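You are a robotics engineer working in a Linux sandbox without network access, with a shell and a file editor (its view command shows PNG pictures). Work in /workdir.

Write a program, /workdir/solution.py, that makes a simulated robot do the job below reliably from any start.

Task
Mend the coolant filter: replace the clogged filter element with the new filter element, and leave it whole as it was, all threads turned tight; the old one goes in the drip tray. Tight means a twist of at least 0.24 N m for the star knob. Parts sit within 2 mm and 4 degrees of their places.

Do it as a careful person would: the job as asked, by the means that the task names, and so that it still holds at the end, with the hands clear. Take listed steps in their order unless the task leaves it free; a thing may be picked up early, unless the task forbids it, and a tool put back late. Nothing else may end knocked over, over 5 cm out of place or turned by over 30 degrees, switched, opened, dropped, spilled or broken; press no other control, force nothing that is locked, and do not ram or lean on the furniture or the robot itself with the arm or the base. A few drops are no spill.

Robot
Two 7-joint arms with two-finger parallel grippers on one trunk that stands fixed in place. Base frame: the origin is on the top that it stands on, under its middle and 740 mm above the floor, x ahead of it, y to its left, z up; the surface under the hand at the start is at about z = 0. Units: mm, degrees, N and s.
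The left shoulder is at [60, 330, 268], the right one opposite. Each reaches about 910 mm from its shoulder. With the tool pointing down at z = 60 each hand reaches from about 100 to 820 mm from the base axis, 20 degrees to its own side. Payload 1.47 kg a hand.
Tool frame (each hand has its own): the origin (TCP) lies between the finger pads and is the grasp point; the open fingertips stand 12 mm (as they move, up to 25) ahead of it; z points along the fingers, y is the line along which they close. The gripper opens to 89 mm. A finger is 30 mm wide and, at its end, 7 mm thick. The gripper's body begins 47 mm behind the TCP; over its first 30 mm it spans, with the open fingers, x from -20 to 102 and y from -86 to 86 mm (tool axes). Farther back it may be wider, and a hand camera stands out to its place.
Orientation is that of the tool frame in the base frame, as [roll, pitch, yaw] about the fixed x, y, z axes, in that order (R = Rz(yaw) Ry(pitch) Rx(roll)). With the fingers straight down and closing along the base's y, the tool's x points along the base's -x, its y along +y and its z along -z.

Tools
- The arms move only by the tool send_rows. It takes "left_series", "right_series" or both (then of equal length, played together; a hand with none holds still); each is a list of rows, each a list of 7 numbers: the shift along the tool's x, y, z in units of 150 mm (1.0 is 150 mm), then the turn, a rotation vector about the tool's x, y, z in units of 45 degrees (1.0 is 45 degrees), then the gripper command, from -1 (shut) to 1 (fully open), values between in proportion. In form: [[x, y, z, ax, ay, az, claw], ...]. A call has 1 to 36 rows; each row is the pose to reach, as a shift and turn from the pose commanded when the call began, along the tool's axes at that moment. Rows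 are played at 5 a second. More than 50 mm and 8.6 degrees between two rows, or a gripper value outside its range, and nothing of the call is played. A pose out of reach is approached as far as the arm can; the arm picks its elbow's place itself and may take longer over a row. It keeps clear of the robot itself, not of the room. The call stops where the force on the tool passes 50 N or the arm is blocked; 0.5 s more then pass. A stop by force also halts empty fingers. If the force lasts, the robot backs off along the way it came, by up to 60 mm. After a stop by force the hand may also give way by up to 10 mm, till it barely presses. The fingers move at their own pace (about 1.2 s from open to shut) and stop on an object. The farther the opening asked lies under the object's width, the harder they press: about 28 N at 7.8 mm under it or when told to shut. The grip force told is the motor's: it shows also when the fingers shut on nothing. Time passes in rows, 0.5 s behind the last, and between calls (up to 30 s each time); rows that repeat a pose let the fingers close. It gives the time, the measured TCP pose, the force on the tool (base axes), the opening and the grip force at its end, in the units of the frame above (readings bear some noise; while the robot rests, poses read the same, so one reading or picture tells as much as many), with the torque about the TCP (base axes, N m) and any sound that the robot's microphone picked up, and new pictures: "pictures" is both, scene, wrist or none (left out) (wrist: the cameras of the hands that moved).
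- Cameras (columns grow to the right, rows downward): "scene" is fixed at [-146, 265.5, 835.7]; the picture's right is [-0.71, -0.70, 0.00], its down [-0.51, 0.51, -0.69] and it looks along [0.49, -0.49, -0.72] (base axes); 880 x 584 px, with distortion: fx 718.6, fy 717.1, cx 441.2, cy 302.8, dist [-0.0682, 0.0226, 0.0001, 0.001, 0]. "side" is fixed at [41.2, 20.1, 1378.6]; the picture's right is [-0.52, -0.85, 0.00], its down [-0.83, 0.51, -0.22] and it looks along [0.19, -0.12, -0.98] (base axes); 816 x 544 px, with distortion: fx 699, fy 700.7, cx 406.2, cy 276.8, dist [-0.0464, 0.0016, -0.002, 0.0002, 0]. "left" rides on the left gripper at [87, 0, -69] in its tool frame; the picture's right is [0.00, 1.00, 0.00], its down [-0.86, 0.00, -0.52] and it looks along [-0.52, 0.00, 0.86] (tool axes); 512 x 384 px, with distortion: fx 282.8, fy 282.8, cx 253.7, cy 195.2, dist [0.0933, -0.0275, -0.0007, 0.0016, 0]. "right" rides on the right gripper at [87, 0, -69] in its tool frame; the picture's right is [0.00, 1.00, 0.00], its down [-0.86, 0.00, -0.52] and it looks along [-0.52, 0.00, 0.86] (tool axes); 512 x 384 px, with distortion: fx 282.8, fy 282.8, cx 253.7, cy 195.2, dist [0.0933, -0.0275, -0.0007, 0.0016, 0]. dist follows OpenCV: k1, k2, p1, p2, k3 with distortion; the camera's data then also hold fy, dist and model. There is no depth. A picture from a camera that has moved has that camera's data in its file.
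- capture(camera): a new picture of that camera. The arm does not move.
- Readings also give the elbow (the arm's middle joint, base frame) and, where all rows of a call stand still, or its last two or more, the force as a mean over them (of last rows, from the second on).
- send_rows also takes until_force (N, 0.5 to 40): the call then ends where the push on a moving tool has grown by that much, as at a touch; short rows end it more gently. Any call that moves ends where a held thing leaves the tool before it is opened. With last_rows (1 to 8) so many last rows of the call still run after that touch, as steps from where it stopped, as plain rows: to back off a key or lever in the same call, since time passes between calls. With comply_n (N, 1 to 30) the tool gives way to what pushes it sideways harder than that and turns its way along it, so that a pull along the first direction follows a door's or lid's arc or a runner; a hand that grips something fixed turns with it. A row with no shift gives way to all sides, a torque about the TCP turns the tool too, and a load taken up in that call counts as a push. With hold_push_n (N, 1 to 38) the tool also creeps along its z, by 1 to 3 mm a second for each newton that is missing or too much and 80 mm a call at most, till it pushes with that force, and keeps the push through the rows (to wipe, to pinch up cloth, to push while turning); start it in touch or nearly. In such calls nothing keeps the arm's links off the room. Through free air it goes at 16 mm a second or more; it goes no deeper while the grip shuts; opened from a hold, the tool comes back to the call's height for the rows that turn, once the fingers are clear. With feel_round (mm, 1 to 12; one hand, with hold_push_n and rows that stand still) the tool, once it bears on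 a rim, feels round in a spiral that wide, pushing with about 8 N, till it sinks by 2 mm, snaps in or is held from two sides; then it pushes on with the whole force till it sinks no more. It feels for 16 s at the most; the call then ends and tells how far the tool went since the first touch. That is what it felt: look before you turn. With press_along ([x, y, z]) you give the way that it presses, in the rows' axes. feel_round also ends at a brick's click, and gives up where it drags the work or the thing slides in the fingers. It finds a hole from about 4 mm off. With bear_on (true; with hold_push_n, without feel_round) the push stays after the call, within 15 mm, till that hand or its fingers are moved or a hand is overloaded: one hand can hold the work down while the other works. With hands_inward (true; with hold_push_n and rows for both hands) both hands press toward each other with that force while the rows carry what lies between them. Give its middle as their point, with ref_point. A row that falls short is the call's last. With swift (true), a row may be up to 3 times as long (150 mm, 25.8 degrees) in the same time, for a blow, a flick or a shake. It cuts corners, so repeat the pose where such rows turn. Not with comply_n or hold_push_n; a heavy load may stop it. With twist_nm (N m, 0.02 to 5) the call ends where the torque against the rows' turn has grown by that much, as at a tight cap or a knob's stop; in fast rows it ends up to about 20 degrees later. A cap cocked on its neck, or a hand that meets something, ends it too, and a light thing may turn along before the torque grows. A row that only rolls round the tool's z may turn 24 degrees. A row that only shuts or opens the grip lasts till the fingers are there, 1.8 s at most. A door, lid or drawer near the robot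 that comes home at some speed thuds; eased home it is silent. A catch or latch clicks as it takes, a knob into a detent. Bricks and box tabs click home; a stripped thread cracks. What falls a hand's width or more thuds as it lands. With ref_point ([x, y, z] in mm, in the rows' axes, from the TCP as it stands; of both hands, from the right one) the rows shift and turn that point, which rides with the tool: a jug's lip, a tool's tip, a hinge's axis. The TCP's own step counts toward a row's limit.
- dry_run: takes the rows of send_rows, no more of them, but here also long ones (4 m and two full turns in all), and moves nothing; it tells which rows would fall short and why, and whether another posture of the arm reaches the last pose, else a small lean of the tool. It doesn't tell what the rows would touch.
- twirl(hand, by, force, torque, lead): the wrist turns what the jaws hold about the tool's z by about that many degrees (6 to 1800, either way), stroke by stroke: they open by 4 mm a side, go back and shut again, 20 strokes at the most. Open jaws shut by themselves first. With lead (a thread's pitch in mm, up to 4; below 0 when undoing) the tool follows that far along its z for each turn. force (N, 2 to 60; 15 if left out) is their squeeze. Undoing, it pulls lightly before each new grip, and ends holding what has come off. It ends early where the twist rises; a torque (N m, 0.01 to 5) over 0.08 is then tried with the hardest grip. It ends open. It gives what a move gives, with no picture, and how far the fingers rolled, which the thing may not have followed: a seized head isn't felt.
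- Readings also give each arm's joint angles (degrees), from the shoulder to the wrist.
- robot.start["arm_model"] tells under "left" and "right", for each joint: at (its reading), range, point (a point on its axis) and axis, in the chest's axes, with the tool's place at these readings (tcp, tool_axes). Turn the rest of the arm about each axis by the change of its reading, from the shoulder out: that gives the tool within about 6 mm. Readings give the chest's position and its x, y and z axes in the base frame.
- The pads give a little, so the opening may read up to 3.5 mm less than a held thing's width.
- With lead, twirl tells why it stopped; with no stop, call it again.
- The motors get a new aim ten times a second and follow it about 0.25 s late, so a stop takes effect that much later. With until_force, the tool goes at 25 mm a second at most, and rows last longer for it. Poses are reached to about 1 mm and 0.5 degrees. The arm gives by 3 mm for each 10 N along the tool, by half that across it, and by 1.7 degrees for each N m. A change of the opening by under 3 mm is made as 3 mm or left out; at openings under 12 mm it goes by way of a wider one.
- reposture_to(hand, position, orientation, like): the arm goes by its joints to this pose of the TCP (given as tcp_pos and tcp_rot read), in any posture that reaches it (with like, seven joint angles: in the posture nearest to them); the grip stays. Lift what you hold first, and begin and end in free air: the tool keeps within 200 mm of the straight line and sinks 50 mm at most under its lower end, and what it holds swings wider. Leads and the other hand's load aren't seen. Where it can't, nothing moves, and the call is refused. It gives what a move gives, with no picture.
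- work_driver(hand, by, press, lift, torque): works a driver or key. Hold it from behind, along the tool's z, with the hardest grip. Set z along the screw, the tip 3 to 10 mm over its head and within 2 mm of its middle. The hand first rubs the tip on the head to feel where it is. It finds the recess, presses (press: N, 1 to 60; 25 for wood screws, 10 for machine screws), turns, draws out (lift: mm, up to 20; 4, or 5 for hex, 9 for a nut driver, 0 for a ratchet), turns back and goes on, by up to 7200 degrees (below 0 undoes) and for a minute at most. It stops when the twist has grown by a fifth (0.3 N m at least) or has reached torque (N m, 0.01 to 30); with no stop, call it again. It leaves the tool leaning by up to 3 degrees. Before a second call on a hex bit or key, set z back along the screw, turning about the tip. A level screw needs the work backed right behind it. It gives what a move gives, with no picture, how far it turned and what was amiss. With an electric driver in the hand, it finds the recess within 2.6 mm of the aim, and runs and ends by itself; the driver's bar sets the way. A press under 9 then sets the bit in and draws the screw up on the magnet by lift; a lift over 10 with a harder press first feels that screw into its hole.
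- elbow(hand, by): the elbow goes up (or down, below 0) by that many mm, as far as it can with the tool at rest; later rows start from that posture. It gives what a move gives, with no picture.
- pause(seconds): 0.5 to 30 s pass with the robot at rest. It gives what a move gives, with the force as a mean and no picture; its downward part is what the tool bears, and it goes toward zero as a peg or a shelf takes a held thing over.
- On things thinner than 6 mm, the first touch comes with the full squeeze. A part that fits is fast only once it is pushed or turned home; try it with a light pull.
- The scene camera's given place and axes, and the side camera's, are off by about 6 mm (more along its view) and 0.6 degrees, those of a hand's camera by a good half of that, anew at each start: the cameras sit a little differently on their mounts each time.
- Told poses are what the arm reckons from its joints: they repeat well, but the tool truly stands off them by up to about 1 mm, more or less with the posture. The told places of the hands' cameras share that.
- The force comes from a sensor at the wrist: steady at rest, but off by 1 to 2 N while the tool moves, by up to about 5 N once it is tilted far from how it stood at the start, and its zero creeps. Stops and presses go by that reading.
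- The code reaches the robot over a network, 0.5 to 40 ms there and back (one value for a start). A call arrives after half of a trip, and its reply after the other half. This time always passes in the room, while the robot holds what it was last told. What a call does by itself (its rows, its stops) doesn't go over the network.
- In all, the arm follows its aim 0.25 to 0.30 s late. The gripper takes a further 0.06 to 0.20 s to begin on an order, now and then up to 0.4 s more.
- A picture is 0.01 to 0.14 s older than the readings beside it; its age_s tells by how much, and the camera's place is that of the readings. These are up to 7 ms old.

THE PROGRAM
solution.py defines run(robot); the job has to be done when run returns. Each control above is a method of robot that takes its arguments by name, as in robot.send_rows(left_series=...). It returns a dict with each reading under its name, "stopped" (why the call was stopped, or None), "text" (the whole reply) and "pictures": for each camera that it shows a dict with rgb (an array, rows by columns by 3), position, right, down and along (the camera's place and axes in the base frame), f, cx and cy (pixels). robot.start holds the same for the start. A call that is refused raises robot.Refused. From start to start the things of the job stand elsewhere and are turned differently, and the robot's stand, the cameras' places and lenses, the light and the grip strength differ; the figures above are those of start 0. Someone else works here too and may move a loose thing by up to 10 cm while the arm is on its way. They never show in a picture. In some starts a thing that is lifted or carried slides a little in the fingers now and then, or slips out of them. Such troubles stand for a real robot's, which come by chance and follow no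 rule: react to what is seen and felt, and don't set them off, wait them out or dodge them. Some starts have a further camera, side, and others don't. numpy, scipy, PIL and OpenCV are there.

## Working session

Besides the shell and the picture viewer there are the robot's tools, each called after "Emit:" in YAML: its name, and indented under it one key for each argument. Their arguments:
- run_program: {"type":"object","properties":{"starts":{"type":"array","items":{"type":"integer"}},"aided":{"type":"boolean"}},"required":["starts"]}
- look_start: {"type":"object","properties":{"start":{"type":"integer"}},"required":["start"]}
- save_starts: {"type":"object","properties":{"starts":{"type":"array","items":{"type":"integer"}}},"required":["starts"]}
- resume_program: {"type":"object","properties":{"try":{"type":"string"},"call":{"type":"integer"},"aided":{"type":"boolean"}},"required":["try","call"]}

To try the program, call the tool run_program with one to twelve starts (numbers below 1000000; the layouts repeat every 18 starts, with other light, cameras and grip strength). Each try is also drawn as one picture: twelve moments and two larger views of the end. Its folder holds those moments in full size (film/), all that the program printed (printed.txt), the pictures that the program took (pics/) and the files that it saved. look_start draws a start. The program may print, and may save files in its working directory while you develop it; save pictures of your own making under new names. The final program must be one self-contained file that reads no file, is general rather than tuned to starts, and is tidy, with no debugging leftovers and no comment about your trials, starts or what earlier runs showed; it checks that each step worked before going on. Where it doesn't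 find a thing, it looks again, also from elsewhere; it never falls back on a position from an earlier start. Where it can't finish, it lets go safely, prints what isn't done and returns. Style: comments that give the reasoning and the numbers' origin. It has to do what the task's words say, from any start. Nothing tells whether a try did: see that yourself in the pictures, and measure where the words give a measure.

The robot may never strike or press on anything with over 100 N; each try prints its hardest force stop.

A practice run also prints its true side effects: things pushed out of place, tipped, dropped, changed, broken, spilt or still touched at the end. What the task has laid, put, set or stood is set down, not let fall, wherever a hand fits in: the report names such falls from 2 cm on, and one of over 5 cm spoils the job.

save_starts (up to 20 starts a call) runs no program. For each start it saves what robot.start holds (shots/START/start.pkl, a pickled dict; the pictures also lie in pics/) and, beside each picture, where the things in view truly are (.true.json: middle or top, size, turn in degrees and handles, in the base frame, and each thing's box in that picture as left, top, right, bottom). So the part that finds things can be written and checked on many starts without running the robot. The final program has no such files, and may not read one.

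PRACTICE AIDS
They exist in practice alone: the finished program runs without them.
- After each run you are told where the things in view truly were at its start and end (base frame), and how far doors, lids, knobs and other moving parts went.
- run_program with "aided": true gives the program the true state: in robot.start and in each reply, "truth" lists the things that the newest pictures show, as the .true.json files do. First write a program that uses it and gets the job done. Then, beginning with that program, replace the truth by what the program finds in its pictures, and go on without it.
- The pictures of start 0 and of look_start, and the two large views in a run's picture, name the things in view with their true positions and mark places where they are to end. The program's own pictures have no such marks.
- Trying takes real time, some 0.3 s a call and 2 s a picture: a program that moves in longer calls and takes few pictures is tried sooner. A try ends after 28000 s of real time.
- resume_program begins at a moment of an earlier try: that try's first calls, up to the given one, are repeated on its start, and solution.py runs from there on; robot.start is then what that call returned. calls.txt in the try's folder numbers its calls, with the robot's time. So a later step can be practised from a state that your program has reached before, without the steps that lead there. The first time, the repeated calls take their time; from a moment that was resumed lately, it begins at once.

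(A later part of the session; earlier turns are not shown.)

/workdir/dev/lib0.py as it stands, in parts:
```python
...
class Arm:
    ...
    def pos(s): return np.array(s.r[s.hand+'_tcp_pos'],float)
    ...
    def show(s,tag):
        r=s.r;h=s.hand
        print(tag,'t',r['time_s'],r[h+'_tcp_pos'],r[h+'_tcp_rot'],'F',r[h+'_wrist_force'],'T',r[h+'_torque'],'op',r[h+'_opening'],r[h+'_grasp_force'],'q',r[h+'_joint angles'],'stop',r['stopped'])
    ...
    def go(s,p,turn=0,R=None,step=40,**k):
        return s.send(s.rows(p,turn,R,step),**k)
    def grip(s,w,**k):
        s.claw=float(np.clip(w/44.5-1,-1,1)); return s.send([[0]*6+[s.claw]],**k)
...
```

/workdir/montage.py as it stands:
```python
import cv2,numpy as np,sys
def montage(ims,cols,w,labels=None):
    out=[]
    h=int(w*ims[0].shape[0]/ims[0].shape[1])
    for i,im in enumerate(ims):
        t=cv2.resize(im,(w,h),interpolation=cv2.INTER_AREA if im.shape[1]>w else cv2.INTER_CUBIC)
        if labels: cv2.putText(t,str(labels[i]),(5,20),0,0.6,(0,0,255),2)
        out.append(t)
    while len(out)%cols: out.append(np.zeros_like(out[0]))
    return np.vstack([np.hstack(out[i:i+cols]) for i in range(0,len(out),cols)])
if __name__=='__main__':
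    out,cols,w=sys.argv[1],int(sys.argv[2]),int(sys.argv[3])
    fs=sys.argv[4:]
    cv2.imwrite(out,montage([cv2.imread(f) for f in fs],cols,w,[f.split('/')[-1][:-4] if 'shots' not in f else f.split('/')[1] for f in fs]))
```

```bash
cd /workdir && ls -R runs/002_start0 | head -80; cut -c1-900 runs/002_start0/printed.txt | head -120; cat runs/002_start0/calls.txt | head -20
```

```text
runs/002_start0:
calls.txt
film
film.png
pics
printed.txt
solution.py

runs/002_start0/film:
00_0s.png
01_6s.png
02_11s.png
03_16s.png
04_22s.png
05_29s.png
06_29s.png
07_34s.png
08_40s.png
09_45s.png
10_52s.png
11_53s.png

runs/002_start0/pics:
000_left.json
000_left.png
000_right.json
000_right.png
000_scene.json
000_scene.png
000_side.json
000_side.png
004_right.json
004_right.png
006_right.json
006_right.png
007_right.json
007_right.png
008_right.json
008_right.png
010_right.json
010_right.png
011_right.json
011_right.png
017_right.json
017_right.png
022_right.json
022_right.png
027_right.json
027_right.png
031_right.json
031_right.png
036_right.json
036_right.png
041_right.json
041_right.png
046_right.json
046_right.png
051_right.json
051_right.png
dict_keys(['stopped', 'text', 'time_s', 'left_tcp_pos', 'left_tcp_rot', 'left_wrist_force', 'left_torque', 'left_opening', 'left_grasp_force', 'left_joint angles', 'left_elbow', 'right_tcp_pos', 'right_tcp_rot', 'right_wrist_force', 'right_torque', 'right_opening', 'right_grasp_force', 'right_joint angles', 'right_elbow', 'chest position', 'chest axes', 'truth', 'pictures', 'arm_model'])
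[{'name': 'new filter element', 'centre': [221.0, -162.0, 28.0], 'size': [42.0, 42.0, 56.0], 'yaw': 152.0, 'tilt': 0, 'foot_top_z': [0.0, 56.0]}, {'name': 'filter housing', 'centre': [180.0, -10.0, 71.0], 'size': [58.0, 58.0, 82.0], 'yaw': -90.0, 'tilt': 0, 'foot_top_z': [30.0, 112.0]}, {'name': 'sealing collar', 'centre': [180.0, -10.0, 116.0], 'size': [22.0, 22.0, 9.0], 'yaw': -90.0, 'tilt': 0, 'foot_top_z': [112.0, 121.0]}, {'name': 'star knob', 'centre': [180.0, -10.0, 132.0], 'size': [35.0, 40.0, 22.0], 'yaw': -90.0, 'tilt': 0, 'foot_top_z': [121.0, 143.0]}, {'name': 'tray', 'top': [481.0, -351.0, 4.0], 'size': [134.0, 104.0], 'yaw': -94.0}, {'name': 'leaflet', 'centre': [499.0, -16.0, 133.0], 'size': [420.0, 193.0, 265.0], 'yaw': -80.0, 'tilt': 0, 'foot_top_z': [0.0, 265.0]}, {'name': 'drip tray', 'centre': [481.0, -351.0, 15.0], 'size': [140.0, 110.0, 30.0], 'yaw': -94.0, 'tilt': 
['Refused', 'start']
{'stopped': None, 'text': 'every row is in reach', 'every row is in reach': '', 'truth': [{'name': 'new filter element', 'centre': [221.0, -162.0, 28.0], 'size': [42.0, 42.0, 56.0], 'yaw': 152.0, 'tilt': 0, 'foot_top_z': [0.0, 56.0]}, {'name': 'filter housing', 'centre': [180.0, -10.0, 71.0], 'size': [58.0, 58.0, 82.0], 'yaw': -90.0, 'tilt': 0, 'foot_top_z': [30.0, 112.0]}, {'name': 'sealing collar', 'centre': [180.0, -10.0, 116.0], 'size': [22.0, 22.0, 9.0], 'yaw': -90.0, 'tilt': 0, 'foot_top_z': [112.0, 121.0]}, {'name': 'star knob', 'centre': [180.0, -10.0, 132.0], 'size': [35.0, 40.0, 22.0], 'yaw': -90.0, 'tilt': 0, 'foot_top_z': [121.0, 143.0]}, {'name': 'tray', 'top': [481.0, -351.0, 4.0], 'size': [134.0, 104.0], 'yaw': -94.0}, {'name': 'leaflet', 'centre': [499.0, -16.0, 133.0], 'size': [420.0, 193.0, 265.0], 'yaw': -80.0, 'tilt': 0, 'foot_top_z': [0.0, 265.0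]}, {'name': 'drip tra
{'stopped': None, 'text': "right hand would fall short: row 1 (row 1: the arm would meet the robot's body; short by 130.0 mm and 28.0 degrees; another posture of the arm reaches the last pose)", 'right hand would fall short': "row 1 (row 1: the arm would meet the robot's body; short by 130.0 mm and 28.0 degrees; another posture of the arm reaches the last pose)", 'truth': [{'name': 'new filter element', 'centre': [221.0, -162.0, 28.0], 'size': [42.0, 42.0, 56.0], 'yaw': 152.0, 'tilt': 0, 'foot_top_z': [0.0, 56.0]}, {'name': 'filter housing', 'centre': [180.0, -10.0, 71.0], 'size': [58.0, 58.0, 82.0], 'yaw': -90.0, 'tilt': 0, 'foot_top_z': [30.0, 112.0]}, {'name': 'sealing collar', 'centre': [180.0, -10.0, 116.0], 'size': [22.0, 22.0, 9.0], 'yaw': -90.0, 'tilt': 0, 'foot_top_z': [112.0, 121.0]}, {'name': 'star knob', 'centre': [180.0, -10.0, 132.0], 'size': [35.0, 40.0, 22.0], 'yaw': -90.
a t 3.6 [250.5, -250.1, 350.0] [179.8, -0.2, -59.6] F [-0.1, -0.2, 0.1] T [0.03, -0.03, -0.01] op 88.7 0.0 q [-4.4, -55.7, 14.0, 136.9, 11.4, 97.8, 64.8] stop None
time_s: 3.6
left_tcp_pos: [391.4, -1.3, 404.8]
left_tcp_rot: [-180.0, 0.0, 179.9]
left_wrist_force: [0.0, 0.0, 0.1]
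left_torque: [0.0, 0.0, 0.0]
left_opening: 88.7
left_grasp_force: 0.0
left_joint angles: [37.9, 0.2, 7.1, 87.6, 0.0, 92.3, -135.1]
left_elbow: [98.0, 291.9, 561.0]
right_tcp_pos: [250.5, -250.1, 350.0]
right_tcp_rot: [179.8, -0.2, -59.6]
right_wrist_force: [-0.1, -0.2, 0.1]
right_torque: [0.03, -0.03, -0.01]
right_opening: 88.7
right_grasp_force: 0.0
right_joint angles: [-4.4, -55.7, 14.0, 136.9, 11.4, 97.8, 64.8]
right_elbow: [-152.0, -300.9, 475.0]
right joints allow a turn about the tool's z of: [140.0, -360.0]
chest position: [0.1, 0.1, 268.1]
chest axes: [[1.0, 0.0, 0.0], [0.0, 1.0, 0.0], [0.0, 0.0, 1.0]]
b t 5.6 [180.5, -8.6, 261.2] [179.9, 0.1, -59.8] F [0.2, -0.2, -0.2] T [0.03, 0.01, 0.0] op 88.7 0.1 q [-2.0, -50.8, 52.4, 133.3, 38.2, 85.0, 93.3] stop None
time_s: 5.6
left_tcp_pos: [391.4, -1.4, 404.8]
left_tcp_rot: [-180.0, 0.0, 179.9]
left_wrist_force: [0.0, 0.1, 0.0]
left_torque: [-0.01, 0.0, 0.0]
left_opening: 88.7
left_grasp_force: 0.0
left_joint angles: [37.9, 0.2, 7.1, 87.6, 0.0, 92.3, -135.1]
left_elbow: [98.0, 291.9, 561.0]
right_tcp_pos: [180.5, -8.6, 261.2]
right_tcp_rot: [179.9, 0.1, -59.8]
right_wrist_force: [0.2, -0.2, -0.2]
right_torque: [0.03, 0.01, 0.0]
right_opening: 88.7
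right_grasp_force: 0.1
right_joint angles: [-2.0, -50.8, 52.4, 133.3, 38.2, 85.0, 93.3]
right_elbow: [-145.0, -281.2, 478.1]
right joints allow a turn about the tool's z of: [100.0, -310.0]
chest position: [0.1, 0.1, 268.1]
chest axes: [[1.0, 0.0, 0.0], [0.0, 1.0, 0.0], [0.0, 0.0, 1.0]] dict_keys(['right'])
c t 6.7 [180.8, -10.0, 180.3] [-179.8, 0.2, -59.8] F [0.0, -0.4, 0.1] T [0.05, 0.0, -0.01] op 88.7 0.0 q [-2.1, -51.0, 61.7, 143.3, 45.7, 73.3, 90.9] stop None
d t 8.7 [180.0, -10.0, 179.6] [-179.8, -0.1, -9.5] F [0.0, 0.0, 0.0] T [0.0, 0.0, 0.0] op 88.7 0.1 q [6.2, -41.4, 57.1, 144.4, 37.3, 66.2, 47.9] stop None
d t 10.7 [179.5, -10.1, 180.2] [179.9, 0.1, 40.3] F [0.0, -0.3, 0.2] T [0.05, 0.0, -0.01] op 88.7 0.1 q [15.6, -33.9, 49.8, 145.1, 28.9, 61.7, 5.1] stop None
d t 12.6 [180.0, -10.0, 180.0] [179.9, 0.0, 90.2] F [0.2, -0.1, 0.3] T [0.02, 0.02, -0.01] op 88.7 0.1 q [26.7, -28.5, 40.3, 145.9, 21.2, 58.3, -38.3] stop None
dict_keys(['stopped', 'text', 'taken', 'truth', 'pictures']) taken
e t 14.4 [300.0, -150.5, 200.1] [180.0, -0.1, 90.0] F [0.1, -0.1, -0.2] T [0.01, 0.01, -0.01] op 88.7 0.0 q [16.7, -34.5, 18.3, 151.2, 11.7, 62.4, -63.5] stop None
w89 t 16.7 [299.5, -149.8, 34.9] [-179.8, 0.2, 90.0] F [-0.2, -0.1, -0.1] T [0.02, -0.04, 0.0] op 88.7 0.0 q [14.0, -7.4, 24.7, 163.2, 7.7, 24.0, -58.5] stop None
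touch t 18.7 [300.2, -149.6, 25.3] [-179.7, 0.2, 90.0] F [0.3, 0.1, -0.1] T [-0.01, 0.05, -0.01] op 88.7 0.2 q [13.3, -4.7, 25.0, 163.2, 5.5, 21.5, -57.0] stop stopped in row 7 (right hand): the force on the tool changed by as much as was asked; the commanded pose now lies on the row's line, as far along as the tool got
time_s: 18.7
w70 t 21.6 [299.9, -149.7, 34.8] [179.9, -0.2, 90.0] F [0.2, -0.2, -0.2] T [0.04, 0.03, 0.0] op 70.1 0.2 q [14.2, -7.6, 24.6, 163.6, 8.1, 23.4, -58.9] stop None
touch t 23.8 [300.3, -149.5, 22.0] [-180.0, -0.2, 90.1] F [0.3, 0.1, 0.3] T [-0.01, 0.04, 0.0] op 70.1 0.0 q [13.2, -4.0, 25.0, 163.6, 5.3, 20.0, -56.9] stop stopped in row 8 (right hand): the force on the tool changed by as much as was asked; the commanded pose now lies on the row's line, as far along as the tool got
time_s: 23.8
w58 t 26.4 [300.6, -149.2, 35.2] [179.9, -0.2, 90.0] F [0.2, -0.1, 0.2] T [0.02, 0.02, -0.01] op 58.0 0.0 q [14.2, -7.5, 24.5, 163.4, 8.0, 23.5, -58.8] stop None
touch t 28.9 [300.2, -149.7, 21.4] [-180.0, -0.1, 90.1] F [0.4, -0.7, 0.9] T [0.03, 0.08, 0.01] op 58.0 0.2 q [13.2, -3.8, 24.9, 163.6, 5.0, 19.9, -56.7] stop stopped in row 10 (right hand): the force on the tool changed by as much as was asked; the commanded pose now lies on the row's line, as far along as the tool got
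time_s: 28.9
w42 t 31.6 [300.6, -150.7, 34.7] [-179.7, 0.2, 90.0] F [-0.1, -0.1, 0.0] T [0.01, -0.02, -0.01] op 41.9 0.0 q [14.0, -7.3, 24.5, 163.2, 7.5, 24.0, -58.6] stop None
touch t 33.6 [300.1, -149.7, 23.8] [-179.8, 0.2, 90.0] F [0.1, -0.2, 0.6] T [0.04, 0.02, 0.0] op 41.9 0.1 q [13.3, -4.4, 24.9, 163.3, 5.2, 21.1, -56.8] stop stopped in row 7 (right hand): the force on the tool changed by as much as was asked; the commanded pose now lies on the row's line, as far along as the tool got
time_s: 33.6
w35 t 36.1 [300.3, -149.7, 34.7] [-179.7, 0.2, 90.1] F [0.1, 0.1, 0.0] T [-0.02, 0.02, -0.01] op 34.7 0.1 q [14.0, -7.2, 24.6, 163.0, 7.4, 24.0, -58.4] stop None
touch t 38.0 [299.8, -150.1, 24.5] [180.0, -0.1, 90.0] F [0.0, 0.0, 0.4] T [0.01, -0.01, 0.0] op 34.7 0.2 q [13.4, -4.8, 24.8, 163.6, 5.9, 20.8, -57.4] stop stopped in row 7 (right hand): the force on the tool changed by as much as was asked; the commanded pose now lies on the row's line, as far along as the tool got
time_s: 38.0
w22 t 40.7 [300.1, -150.3, 35.1] [179.7, 0.2, 90.0] F [0.2, 0.0, 0.0] T [0.0, 0.03, -0.02] op 22.0 0.1 q [14.0, -7.6, 24.8, 163.5, 7.0, 23.5, -57.8] stop None
touch t 42.8 [300.6, -149.9, 25.0] [-179.9, -0.1, 90.0] F [0.3, 0.0, 0.5] T [0.01, 0.03, 0.0] op 22.0 0.3 q [13.4, -4.8, 24.8, 163.4, 5.9, 21.1, -57.4] stop stopped in row 7 (right hand): the force on the tool changed by as much as was asked; the commanded pose now lies on the row's line, as far along as the tool got
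time_s: 42.8
w16 t 45.2 [299.6, -150.0, 34.9] [179.7, 0.3, 90.0] F [0.2, -0.2, 0.3] T [0.03, 0.03, -0.01] op 16.1 0.1 q [14.0, -7.6, 24.9, 163.5, 7.0, 23.5, -57.7] stop None
touch t 47.1 [300.2, -149.6, 25.2] [179.8, 0.3, 90.0] F [0.3, -0.3, 0.5] T [0.05, 0.06, 0.0] op 16.1 0.0 q [13.2, -4.9, 25.2, 163.5, 4.8, 21.0, -56.2] stop stopped in row 7 (right hand): the force on the tool changed by as much as was asked; the commanded pose now lies on the row's line, as far along as the tool got
time_s: 47.1
w0 t 49.9 [299.9, -150.0, 35.4] [-179.9, -0.1, 90.0] F [-0.2, -0.2, 0.1] T [0.03, -0.03, -0.01] op 0.0 22.8 q [14.2, -7.6, 24.5, 163.4, 8.1, 23.8, -59.0] stop None
touch t 52.1 [300.1, -149.5, 24.3] [-179.9, -0.1, 90.0] F [0.2, -0.1, 0.4] T [0.03, 0.01, 0.0] op 0.0 22.1 q [13.3, -4.5, 24.9, 163.4, 5.7, 20.8, -57.2] stop stopped in row 8 (right hand): the force on the tool changed by as much as was asked; the commanded pose now lies on the row's line, as far along as the tool got
time_s: 52.1
1 0.1 s dry_run
2 0.1 s dry_run
3 3.6 s send_rows
4 5.6 s send_rows
5 6.7 s send_rows
6 8.7 s send_rows
7 10.7 s send_rows
8 12.6 s send_rows
9 12.7 s capture
10 14.4 s send_rows
11 15.9 s send_rows
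12 16.7 s send_rows
13 18.7 s send_rows
14 19.4 s send_rows
15 20.2 s send_rows
16 21.6 s send_rows
17 23.8 s send_rows
18 24.5 s send_rows
19 25.3 s send_rows
20 26.4 s send_rows
```

View /workdir/runs/002_start0/film.png

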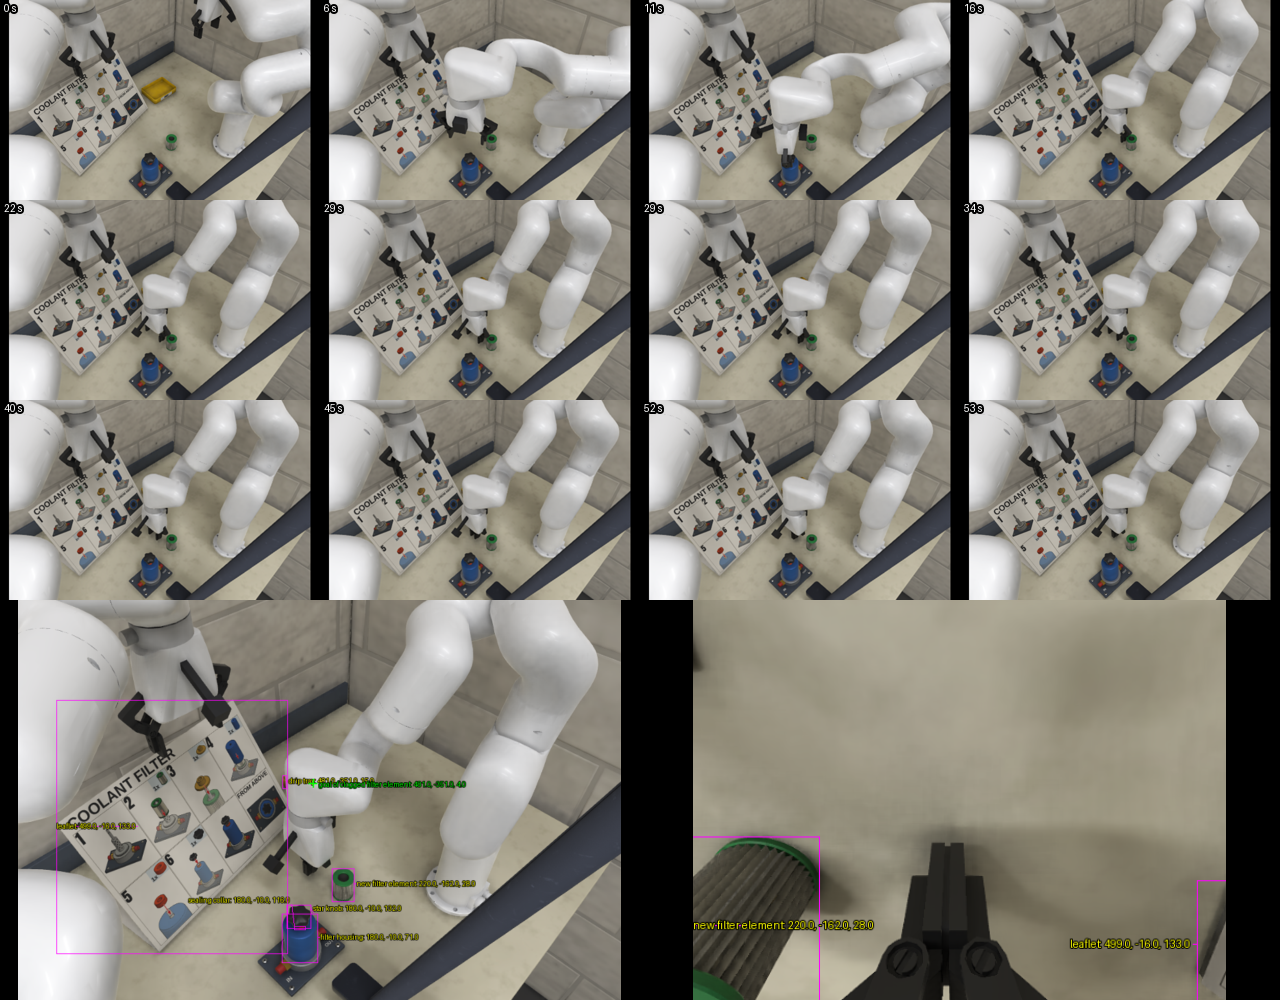

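```bash
cd /workdir && python3 montage.py v/a.png 3 680 runs/002_start0/pics/{004,006,007,008,010,017}_right.png; cat runs/002_start0/pics/010_right.json
```

```text
{"position": [181.3, 77.0, 249.2], "right": [1.0, 0.0025, 0.0021], "down": [0.0011, -0.8552, 0.5182], "along": [0.0031, -0.5182, -0.8552], "f": 282.8, "cx": 253.7, "cy": 195.2, "fy": 282.8, "dist": [0.0933, -0.0275, -0.0007, 0.0016, 0], "model": "radial", "age_s": 0.053}
```

View /workdir/v/a.png

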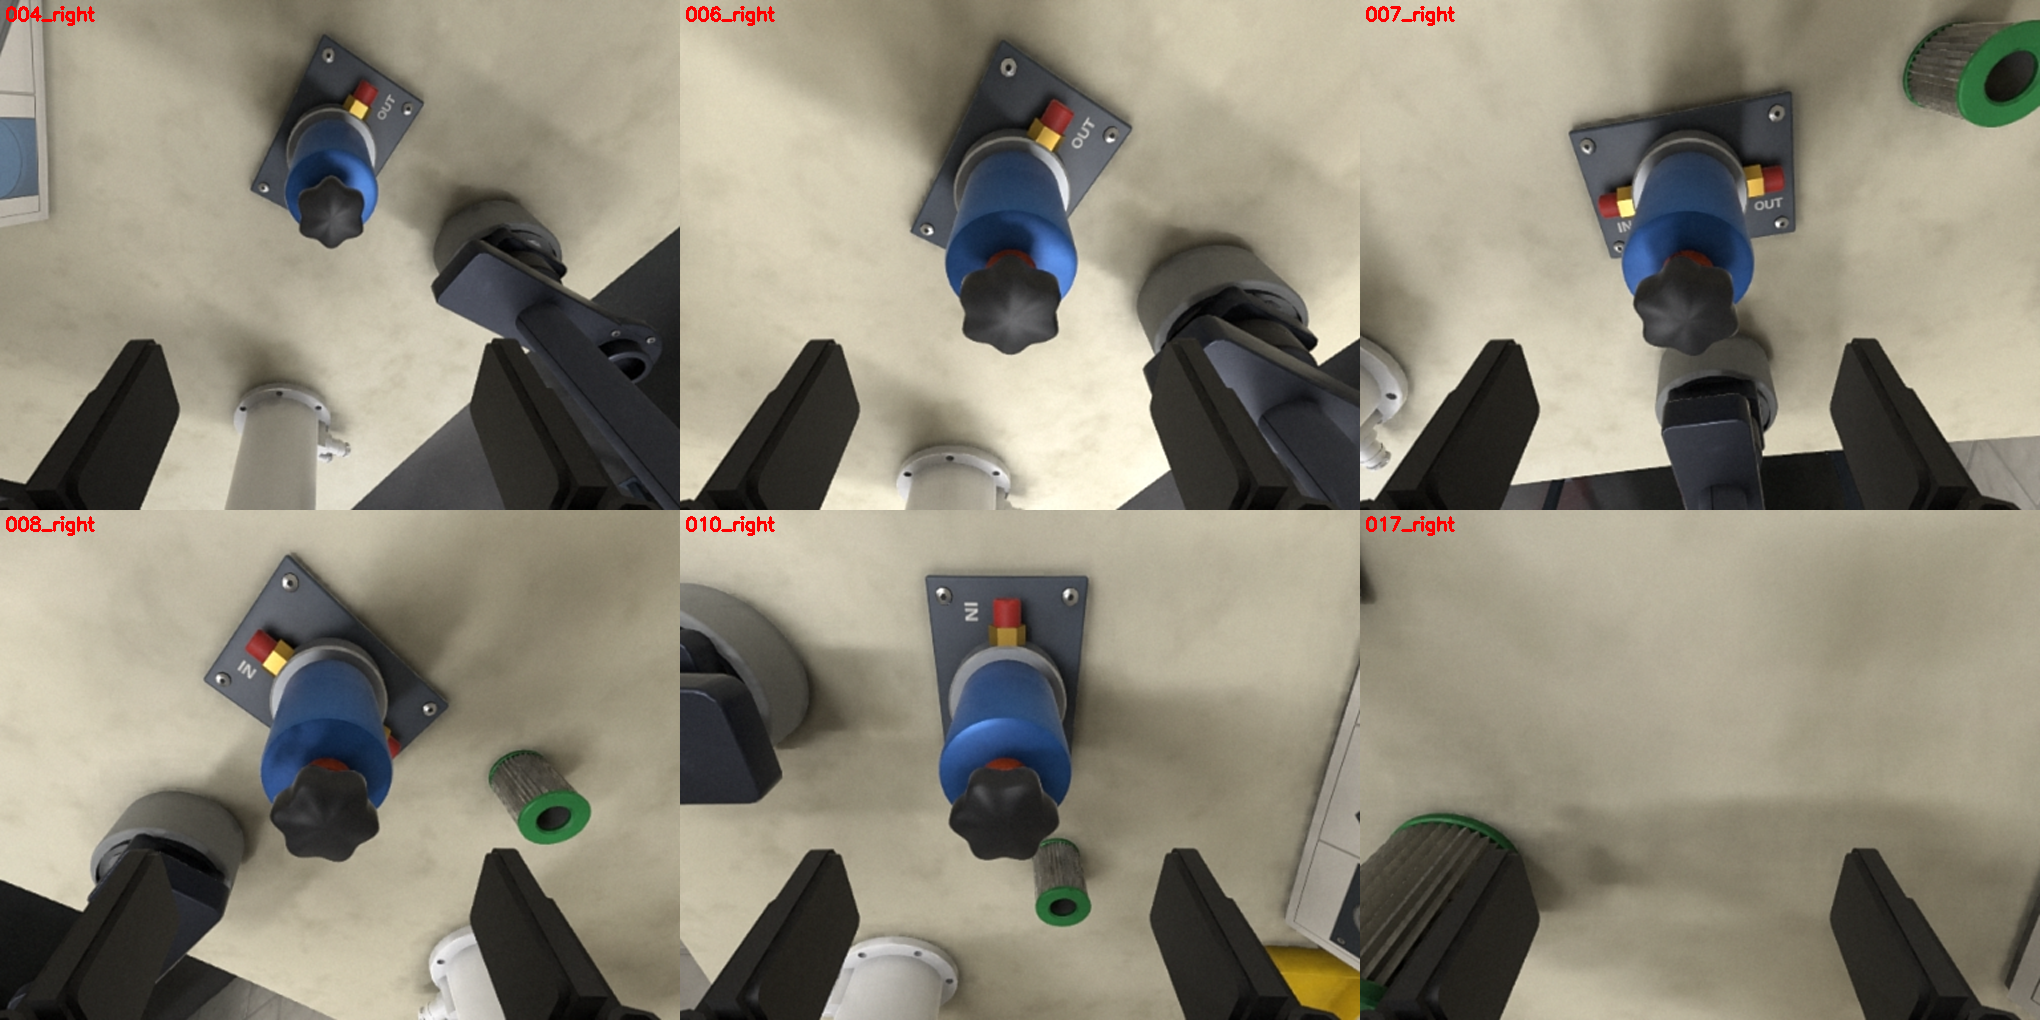

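```bash
cd /workdir && cat >> dev/lib0.py <<'E'
    def head(s):
        t=s.r['text'].split('\n'); print('   >>',[l for l in t if not (l.startswith('left_') or l.startswith('right_') or l.startswith('chest') or l.startswith('time_s'))])
    def truth(s,cam=None,only=None):
        r=s.robot.capture(camera=cam or s.hand)
        for t in r.get('truth',[]):
            if t['name'] not in('tray','leaflet','drip tray') and (only is None or only in t['name']): print('      ',t)
E
cat dev/lib0.py > solution.py && cat >> solution.py <<'E'

def run(robot):
    a=Arm(robot,'right')
    T={t['name']:t for t in robot.start['truth']}
    c=np.array(T['filter housing']['centre'])
    a.go([250,-250,350],150); a.show('a')
    a.go([c[0],c[1],200],30); a.show('b')
    a.grip(55)
    a.go([c[0],c[1],152]); a.go([c[0],c[1],152],pictures='wrist'); a.show('b')
    a.grip(20); a.show('grip'); a.truth()
    for i in range(8):
        a.r=robot.twirl(hand='right',by=-360,force=20,lead=-1.5); a.show('tw'); a.head(); a.truth(only='knob')
        if a.r['right_grasp_force']>5: break
    a.claw=-1
    a.go([c[0],c[1],200],step=5,pictures='wrist'); a.show('up'); a.head(); a.truth()
E
```

```text
(no output)
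```

Emit:
run_program:
  starts: [0]
  aided: true

```text
start 0: the program ran to its end; ended at 195 s after 21 calls; force stops 0; side effects: cf knob is still touched; picture: runs/003_start0/film.png
truly, at the start (base frame, mm): new filter element middle [221.0, -162.0, 28.0], turned 152.0 degrees; filter housing middle [180.0, -10.0, 71.0], turned -90.0 degrees; sealing collar middle [180.0, -10.0, 116.0], turned -90.0 degrees; star knob middle [180.0, -10.0, 132.0], turned -90.0 degrees; tray top [481.0, -351.0, 4.0], turned -94.0 degrees; leaflet middle [499.0, -16.0, 133.0], turned -80.0 degrees; drip tray middle [481.0, -351.0, 15.0], turned -94.0 degrees
truly, at the end (base frame, mm): new filter element middle [221.0, -162.0, 28.0], turned 152.0 degrees; filter housing middle [180.0, -10.0, 71.0], turned -90.0 degrees; sealing collar middle [180.0, -10.0, 117.0], turned -90.0 degrees; star knob middle [181.0, -10.0, 179.0], turned 140.0 degrees; tray top [481.0, -351.0, 4.0], turned -94.0 degrees; leaflet middle [499.0, -16.0, 133.0], turned -80.0 degrees
ame': 'star knob', 'centre': [180.0, -10.0, 134.0], 'size': [35.0, 40.0, 22.0], 'yaw': -90.0, 'tilt': 0, 'foot_top_z': [123.0, 145.0]}
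tw t 104.2 [178.8, -9.9, 156.5] [179.5, -0.6, -179.5] F [0.2, -0.3, -0.2] T [0.04, 0.04, -0.01] op 51.1 0.1 q [58.2, -20.0, 10.9, 149.2, 5.8, 50.3, -115.8] stop None
   >> ['fingers rolled: -360.0', 'strokes: 3']
       {'name': 'star knob', 'centre': [180.0, -10.0, 136.0], 'size': [35.0, 40.0, 22.0], 'yaw': -89.0, 'tilt': 0, 'foot_top_z': [125.0, 147.0]}
tw t 138.8 [179.4, -9.8, 157.3] [-179.7, -0.7, -179.4] F [-0.2, 0.1, -0.2] T [-0.02, -0.03, -0.02] op 51.1 0.1 q [58.5, -19.3, 10.6, 148.3, 5.1, 51.3, -115.3] stop None
   >> ['fingers rolled: -360.0', 'strokes: 3']
       {'name': 'star knob', 'centre': [180.0, -10.0, 137.0], 'size': [35.0, 40.0, 22.0], 'yaw': -89.0, 'tilt': 0, 'foot_top_z': [126.0, 148.0]}
tw t 174.1 [179.1, -10.0, 158.9] [-179.7, 0.0, -179.4] F [0.0, -0.2, -0.1] T [0.02, 0.0, -0.01] op 51.1 0.0 q [58.1, -19.8, 11.4, 148.4, 4.7, 51.4, -114.8] stop None
   >> ['fingers rolled: -360.0', 'strokes: 3']
       {'name': 'star knob', 'centre': [180.0, -10.0, 138.0], 'size': [35.0, 40.0, 22.0], 'yaw': -89.0, 'tilt': 0, 'foot_top_z': [127.0, 149.0]}
tw t 192.4 [178.8, -9.9, 165.0] [-179.6, 0.0, -129.7] F [0.0, -0.3, -0.5] T [0.04, 0.02, -0.02] op 34.4 27.8 q [65.7, -20.3, 4.1, 148.1, 1.3, 52.2, -161.6] stop it has come off its thread and is still held
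   >> ['fingers rolled: -230.0', 'strokes: 2', 'stopped: it has come off its thread and is still held']
       {'name': 'star knob', 'centre': [180.0, -10.0, 144.0], 'size': [35.0, 40.0, 22.0], 'yaw': 140.0, 'tilt': 1, 'foot_top_z': [133.0, 155.0]}
up t 194.6 [179.8, -10.2, 200.3] [179.9, 0.1, -129.6] F [0.1, 0.1, -0.8] T [-0.01, 0.03, -0.01] op 34.4 27.7 q [65.7, -23.5, 3.5, 144.6, 1.7, 58.7, -162.3] stop None
   >> ["right joints allow a turn about the tool's z of: [360.0, -20.0]"]
       {'name': 'new filter element', 'centre': [221.0, -162.0, 28.0], 'size': [42.0, 42.0, 56.0], 'yaw': 152.0, 'tilt': 0, 'foot_top_z': [0.0, 56.0]}
       {'name': 'filter housing', 'centre': [180.0, -10.0, 71.0], 'size': [58.0, 58.0, 82.0], 'yaw': -90.0, 'tilt': 0, 'foot_top_z': [30.0, 112.0]}
       {'name': 'sealing collar', 'centre': [180.0, -10.0, 117.0], 'size': [22.0, 22.0, 9.0], 'yaw': -90.0, 'tilt': 0, 'foot_top_z': [112.0, 121.0]}
       {'name': 'star knob', 'centre': [181.0, -10.0, 179.0], 'size': [35.0, 40.0, 22.0], 'yaw': 140.0, 'tilt': 0, 'foot_top_z': [168.0, 191.0]}
```

```bash
cd /workdir && cut -c1-300 runs/003_start0/printed.txt | head -20; cat runs/003_start0/calls.txt; ls runs/003_start0/pics; python3 montage.py v/a.png 2 900 $(ls runs/003_start0/pics/*_right.png | sed -n '2,3p;9,10p')
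```

```text
a t 4.4 [250.1, -250.0, 349.8] [-180.0, -0.2, -29.8] F [0.1, -0.1, 0.0] T [0.03, 0.02, 0.0] op 88.7 0.0 q [5.2, -54.5, 9.2, 137.4, 7.4, 96.5, 41.2] stop None
b t 6.7 [179.0, -9.7, 201.2] [-179.6, 0.3, 0.2] F [0.0, -0.3, -0.1] T [0.04, 0.0, -0.01] op 88.7 0.1 q [18.0, -34.6, 46.0, 143.1, 27.3, 64.9, 46.0] stop None
b t 10.0 [179.9, -9.5, 151.8] [179.8, -0.1, 0.1] F [0.4, -0.2, 0.2] T [0.04, 0.05, 0.0] op 54.9 0.0 q [16.5, -29.5, 51.6, 147.8, 27.8, 55.1, 47.1] stop None
grip t 11.4 [180.4, -9.9, 151.8] [-179.9, 0.2, 0.1] F [0.6, -1.3, 0.4] T [0.04, 0.02, 0.0] op 34.4 27.6 q [16.7, -29.5, 51.1, 148.0, 28.2, 55.0, 46.6] stop None
       {'name': 'new filter element', 'centre': [221.0, -162.0, 28.0], 'size': [42.0, 42.0, 56.0], 'yaw': 152.0, 'tilt': 0, 'foot_top_z': [0.0, 56.0]}
       {'name': 'filter housing', 'centre': [180.0, -10.0, 71.0], 'size': [58.0, 58.0, 82.0], 'yaw': -90.0, 'tilt': 0, 'foot_top_z': [30.0, 112.0]}
       {'name': 'sealing collar', 'centre': [180.0, -10.0, 116.0], 'size': [22.0, 22.0, 9.0], 'yaw': -90.0, 'tilt': 0, 'foot_top_z': [112.0, 121.0]}
       {'name': 'star knob', 'centre': [180.0, -10.0, 132.0], 'size': [35.0, 40.0, 22.0], 'yaw': -90.0, 'tilt': 0, 'foot_top_z': [121.0, 143.0]}
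tw t 36.4 [179.2, -10.0, 152.8] [-179.9, 0.0, -179.8] F [0.0, -0.2, 0.1] T [0.03, 0.0, 0.0] op 51.1 0.1 q [52.8, -19.7, 16.6, 149.1, 7.2, 50.2, -116.4] stop None
   >> ['fingers rolled: -360.0', 'strokes: 3']
       {'name': 'star knob', 'centre': [180.0, -10.0, 133.0], 'size': [35.0, 40.0, 22.0], 'yaw': -90.0, 'tilt': 0, 'foot_top_z': [122.0, 144.0]}
tw t 70.3 [179.0, -9.9, 154.4] [179.8, 0.3, -179.6] F [0.1, -0.1, -0.1] T [0.01, 0.01, -0.01] op 51.1 0.1 q [56.1, -20.0, 13.5, 149.4, 5.7, 49.9, -115.3] stop None
   >> ['fingers rolled: -360.0', 'strokes: 3']
       {'name': 'star knob', 'centre': [180.0, -10.0, 134.0], 'size': [35.0, 40.0, 22.0], 'yaw': -90.0, 'tilt': 0, 'foot_top_z': [123.0, 145.0]}
tw t 104.2 [178.8, -9.9, 156.5] [179.5, -0.6, -179.5] F [0.2, -0.3, -0.2] T [0.04, 0.04, -0.01] op 51.1 0.1 q [58.2, -20.0, 10.9, 149.2, 5.8, 50.3, -115.8] stop None
   >> ['fingers rolled: -360.0', 'strokes: 3']
       {'name': 'star knob', 'centre': [180.0, -10.0, 136.0], 'size': [35.0, 40.0, 22.0], 'yaw': -89.0, 'tilt': 0, 'foot_top_z': [125.0, 147.0]}
tw t 138.8 [179.4, -9.8, 157.3] [-179.7, -0.7, -179.4] F [-0.2, 0.1, -0.2] T [-0.02, -0.03, -0.02] op 51.1 0.1 q [58.5, -19.3, 10.6, 148.3, 5.1, 51.3, -115.3] stop None
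   >> ['fingers rolled: -360.0', 'strokes: 3']
       {'name': 'star knob', 'centre': [180.0, -10.0, 137.0], 'size': [35.0, 40.0, 22.0], 'yaw': -89.0, 'tilt': 0, 'foot_top_z': [126.0, 148.0]}
1 4.4 s send_rows
2 6.7 s send_rows
3 8.3 s send_rows
4 9.2 s send_rows
5 10.0 s send_rows
6 11.4 s send_rows
7 11.4 s capture
8 36.4 s twirl
9 36.5 s capture
10 70.3 s twirl
11 70.3 s capture
12 104.2 s twirl
13 104.2 s capture
14 138.8 s twirl
15 138.8 s capture
16 174.1 s twirl
17 174.1 s capture
18 192.4 s twirl
19 192.4 s capture
20 194.6 s send_rows
21 194.6 s capture
000_left.json
000_left.png
000_right.json
000_right.png
000_scene.json
000_scene.png
000_side.json
000_side.png
006_right.json
006_right.png
008_right.json
008_right.png
011_right.json
011_right.png
014_right.json
014_right.png
017_right.json
017_right.png
020_right.json
020_right.png
023_right.json
023_right.png
026_right.json
026_right.png
027_right.json
027_right.png
028_right.json
028_right.png
```

View /workdir/v/a.png

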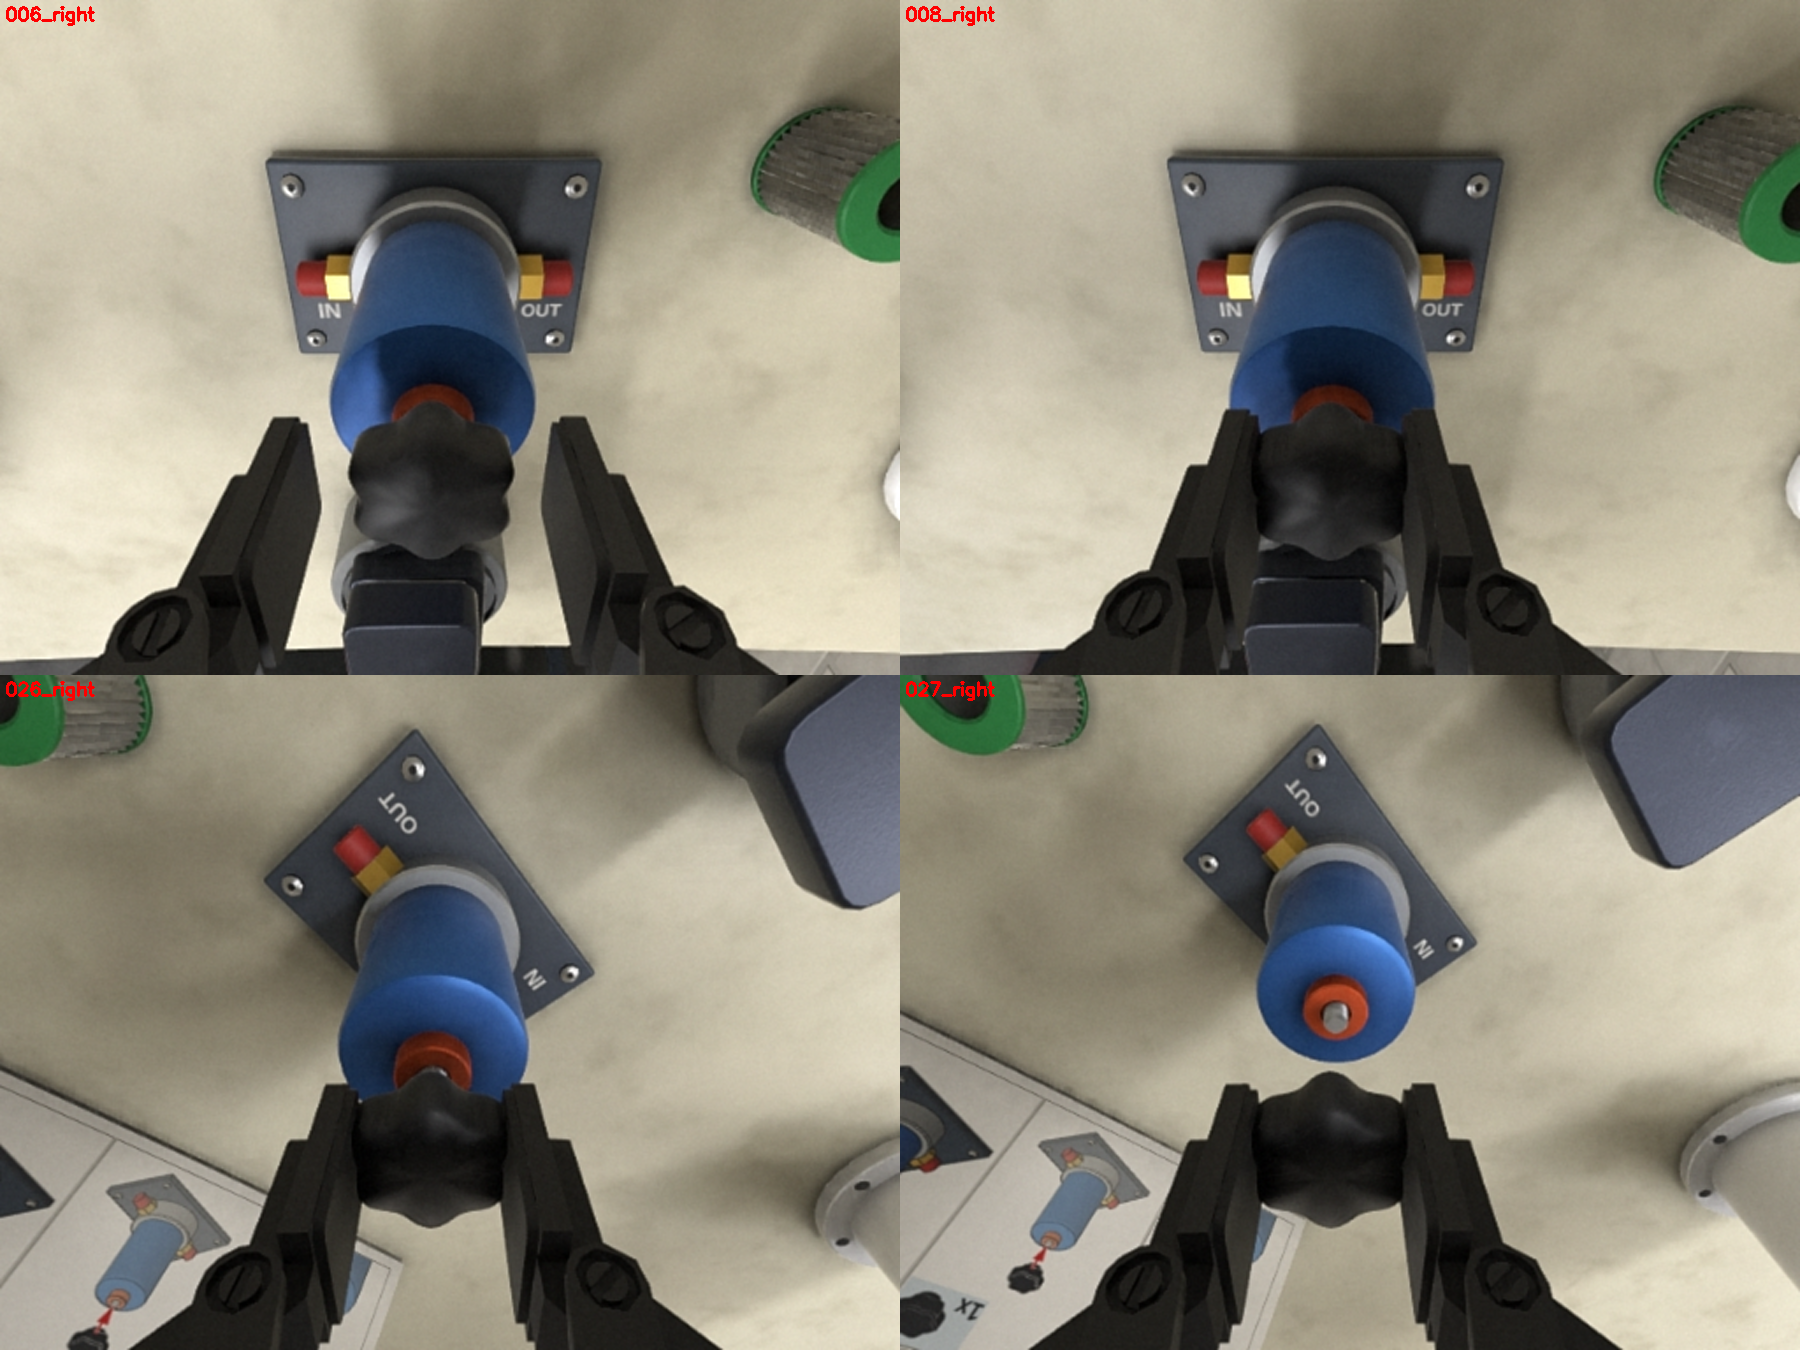

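```bash
cd /workdir && cat dev/lib0.py > solution.py && cat >> solution.py <<'E'

def views(a,p,z,tag):
    a.go([p[0],p[1],z],pictures='wrist'); print(tag); a.truth()

def park(a,p,z0,w):
    a.go([a.pos[0],a.pos[1],max(a.pos[2],200)])
    a.go([p[0],p[1],a.pos[2]]); a.go([p[0],p[1],z0+8])
    a.go([p[0],p[1],z0-6],step=1.5,until_force=3); a.show('down'); a.head()
    a.grip(w); a.go([p[0],p[1],z0+40],pictures='wrist'); a.truth()
    a.go([p[0],p[1],220])

def run(robot):
    a=Arm(robot,'right'); a.claw=-1
    c=np.array([180,-10.])
    a.go([c[0],c[1],220],-140); a.show('a')
    park(a,[300,100],31,50)
    a.grip(40)
    a.go([c[0],c[1],220]); a.go([c[0],c[1],165],pictures='wrist'); a.go([c[0],c[1],139],step=10,pictures='wrist')
    a.grip(0); a.show('collar'); a.truth()
    a.go([c[0],c[1],180],step=8,pictures='wrist'); a.truth()
    park(a,[230,130],27,40)
    a.grip(80)
    a.go([c[0],c[1],220]); a.go([c[0],c[1],165],pictures='wrist'); a.go([c[0],c[1],112],step=10,pictures='wrist')
    a.grip(0); a.show('housing'); a.truth()
    a.go([c[0],c[1],150],step=8,pictures='wrist'); a.show('lift'); a.truth()
    a.go([c[0],c[1],240],step=8,pictures='wrist'); a.truth()
    park(a,[330,-130],82,80)
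    a.go([c[0],c[1],220],pictures='wrist'); a.go([c[0],c[1],160],pictures='wrist'); a.truth()
    a.go([c[0]+60,c[1],150],pictures='wrist'); a.truth()
    a.go([c[0],c[1],160],60,pictures='wrist'); a.truth()
E
```

```text
(no output)
```

Emit:
resume_program:
  try: "003_start0"
  call: 20
  aided: true

```text
start 0: the program ran to its end; ended at 259 s after 50 calls; force stops 0; side effects: none; picture: runs/004_start0/film.png
truly, at the start (base frame, mm): new filter element middle [221.0, -162.0, 28.0], turned 152.0 degrees; filter housing middle [180.0, -10.0, 71.0], turned -90.0 degrees; sealing collar middle [180.0, -10.0, 116.0], turned -90.0 degrees; star knob middle [180.0, -10.0, 132.0], turned -90.0 degrees; tray top [481.0, -351.0, 4.0], turned -94.0 degrees; leaflet middle [499.0, -16.0, 133.0], turned -80.0 degrees; drip tray middle [481.0, -351.0, 15.0], turned -94.0 degrees
truly, at the end (base frame, mm): new filter element middle [221.0, -162.0, 28.0], turned 152.0 degrees; pressure plate middle [180.0, -10.0, 99.0], turned -90.0 degrees; filter housing middle [330.0, -131.0, 41.0], turned -90.0 degrees; sealing collar middle [231.0, 130.0, 5.0], turned -90.0 degrees; star knob middle [301.0, 100.0, 11.0], turned 0.0 degrees; clogged filter element middle [180.0, -10.0, 64.0], turned -90.0 degrees; tray top [481.0, -351.0, 4.0], turned -94.0 degrees; leaflet middle [499.0, -16.0, 133.0], turned -80.0 degrees
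}
       {'name': 'pressure plate', 'centre': [180.0, -10.0, 99.0], 'size': [38.0, 38.0, 14.0], 'yaw': -90.0, 'tilt': 0, 'foot_top_z': [92.0, 106.0]}
       {'name': 'filter housing', 'centre': [330.0, -131.0, 41.0], 'size': [58.0, 58.0, 82.0], 'yaw': -90.0, 'tilt': 0, 'foot_top_z': [0.0, 82.0]}
       {'name': 'sealing collar', 'centre': [231.0, 130.0, 5.0], 'size': [22.0, 22.0, 9.0], 'yaw': -90.0, 'tilt': 0, 'foot_top_z': [0.0, 9.0]}
       {'name': 'star knob', 'centre': [301.0, 100.0, 11.0], 'size': [35.0, 40.0, 22.0], 'yaw': 0.0, 'tilt': 0, 'foot_top_z': [0.0, 22.0]}
       {'name': 'clogged filter element', 'centre': [180.0, -10.0, 64.0], 'size': [42.0, 42.0, 56.0], 'yaw': -90.0, 'tilt': 0, 'foot_top_z': [36.0, 92.0]}
       {'name': 'new filter element', 'centre': [221.0, -162.0, 28.0], 'size': [42.0, 42.0, 56.0], 'yaw': 152.0, 'tilt': 0, 'foot_top_z': [0.0, 56.0]}
       {'name': 'pressure plate', 'centre': [180.0, -10.0, 99.0], 'size': [38.0, 38.0, 14.0], 'yaw': -90.0, 'tilt': 0, 'foot_top_z': [92.0, 106.0]}
       {'name': 'filter housing', 'centre': [330.0, -131.0, 41.0], 'size': [58.0, 58.0, 82.0], 'yaw': -90.0, 'tilt': 0, 'foot_top_z': [0.0, 82.0]}
       {'name': 'sealing collar', 'centre': [231.0, 130.0, 5.0], 'size': [22.0, 22.0, 9.0], 'yaw': -90.0, 'tilt': 0, 'foot_top_z': [0.0, 9.0]}
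       {'name': 'star knob', 'centre': [301.0, 100.0, 11.0], 'size': [35.0, 40.0, 22.0], 'yaw': 0.0, 'tilt': 0, 'foot_top_z': [0.0, 22.0]}
       {'name': 'clogged filter element', 'centre': [180.0, -10.0, 64.0], 'size': [42.0, 42.0, 56.0], 'yaw': -90.0, 'tilt': 0, 'foot_top_z': [36.0, 92.0]}
       {'name': 'new filter element', 'centre': [221.0, -162.0, 28.0], 'size': [42.0, 42.0, 56.0], 'yaw': 152.0, 'tilt': 0, 'foot_top_z': [0.0, 56.0]}
       {'name': 'pressure plate', 'centre': [180.0, -10.0, 99.0], 'size': [38.0, 38.0, 14.0], 'yaw': -90.0, 'tilt': 0, 'foot_top_z': [92.0, 106.0]}
       {'name': 'filter housing', 'centre': [330.0, -131.0, 41.0], 'size': [58.0, 58.0, 82.0], 'yaw': -90.0, 'tilt': 0, 'foot_top_z': [0.0, 82.0]}
       {'name': 'sealing collar', 'centre': [231.0, 130.0, 5.0], 'size': [22.0, 22.0, 9.0], 'yaw': -90.0, 'tilt': 0, 'foot_top_z': [0.0, 9.0]}
       {'name': 'star knob', 'centre': [301.0, 100.0, 11.0], 'size': [35.0, 40.0, 22.0], 'yaw': 0.0, 'tilt': 0, 'foot_top_z': [0.0, 22.0]}
       {'name': 'clogged filter element', 'centre': [180.0, -10.0, 64.0], 'size': [42.0, 42.0, 56.0], 'yaw': -90.0, 'tilt': 0, 'foot_top_z': [36.0, 92.0]}
```

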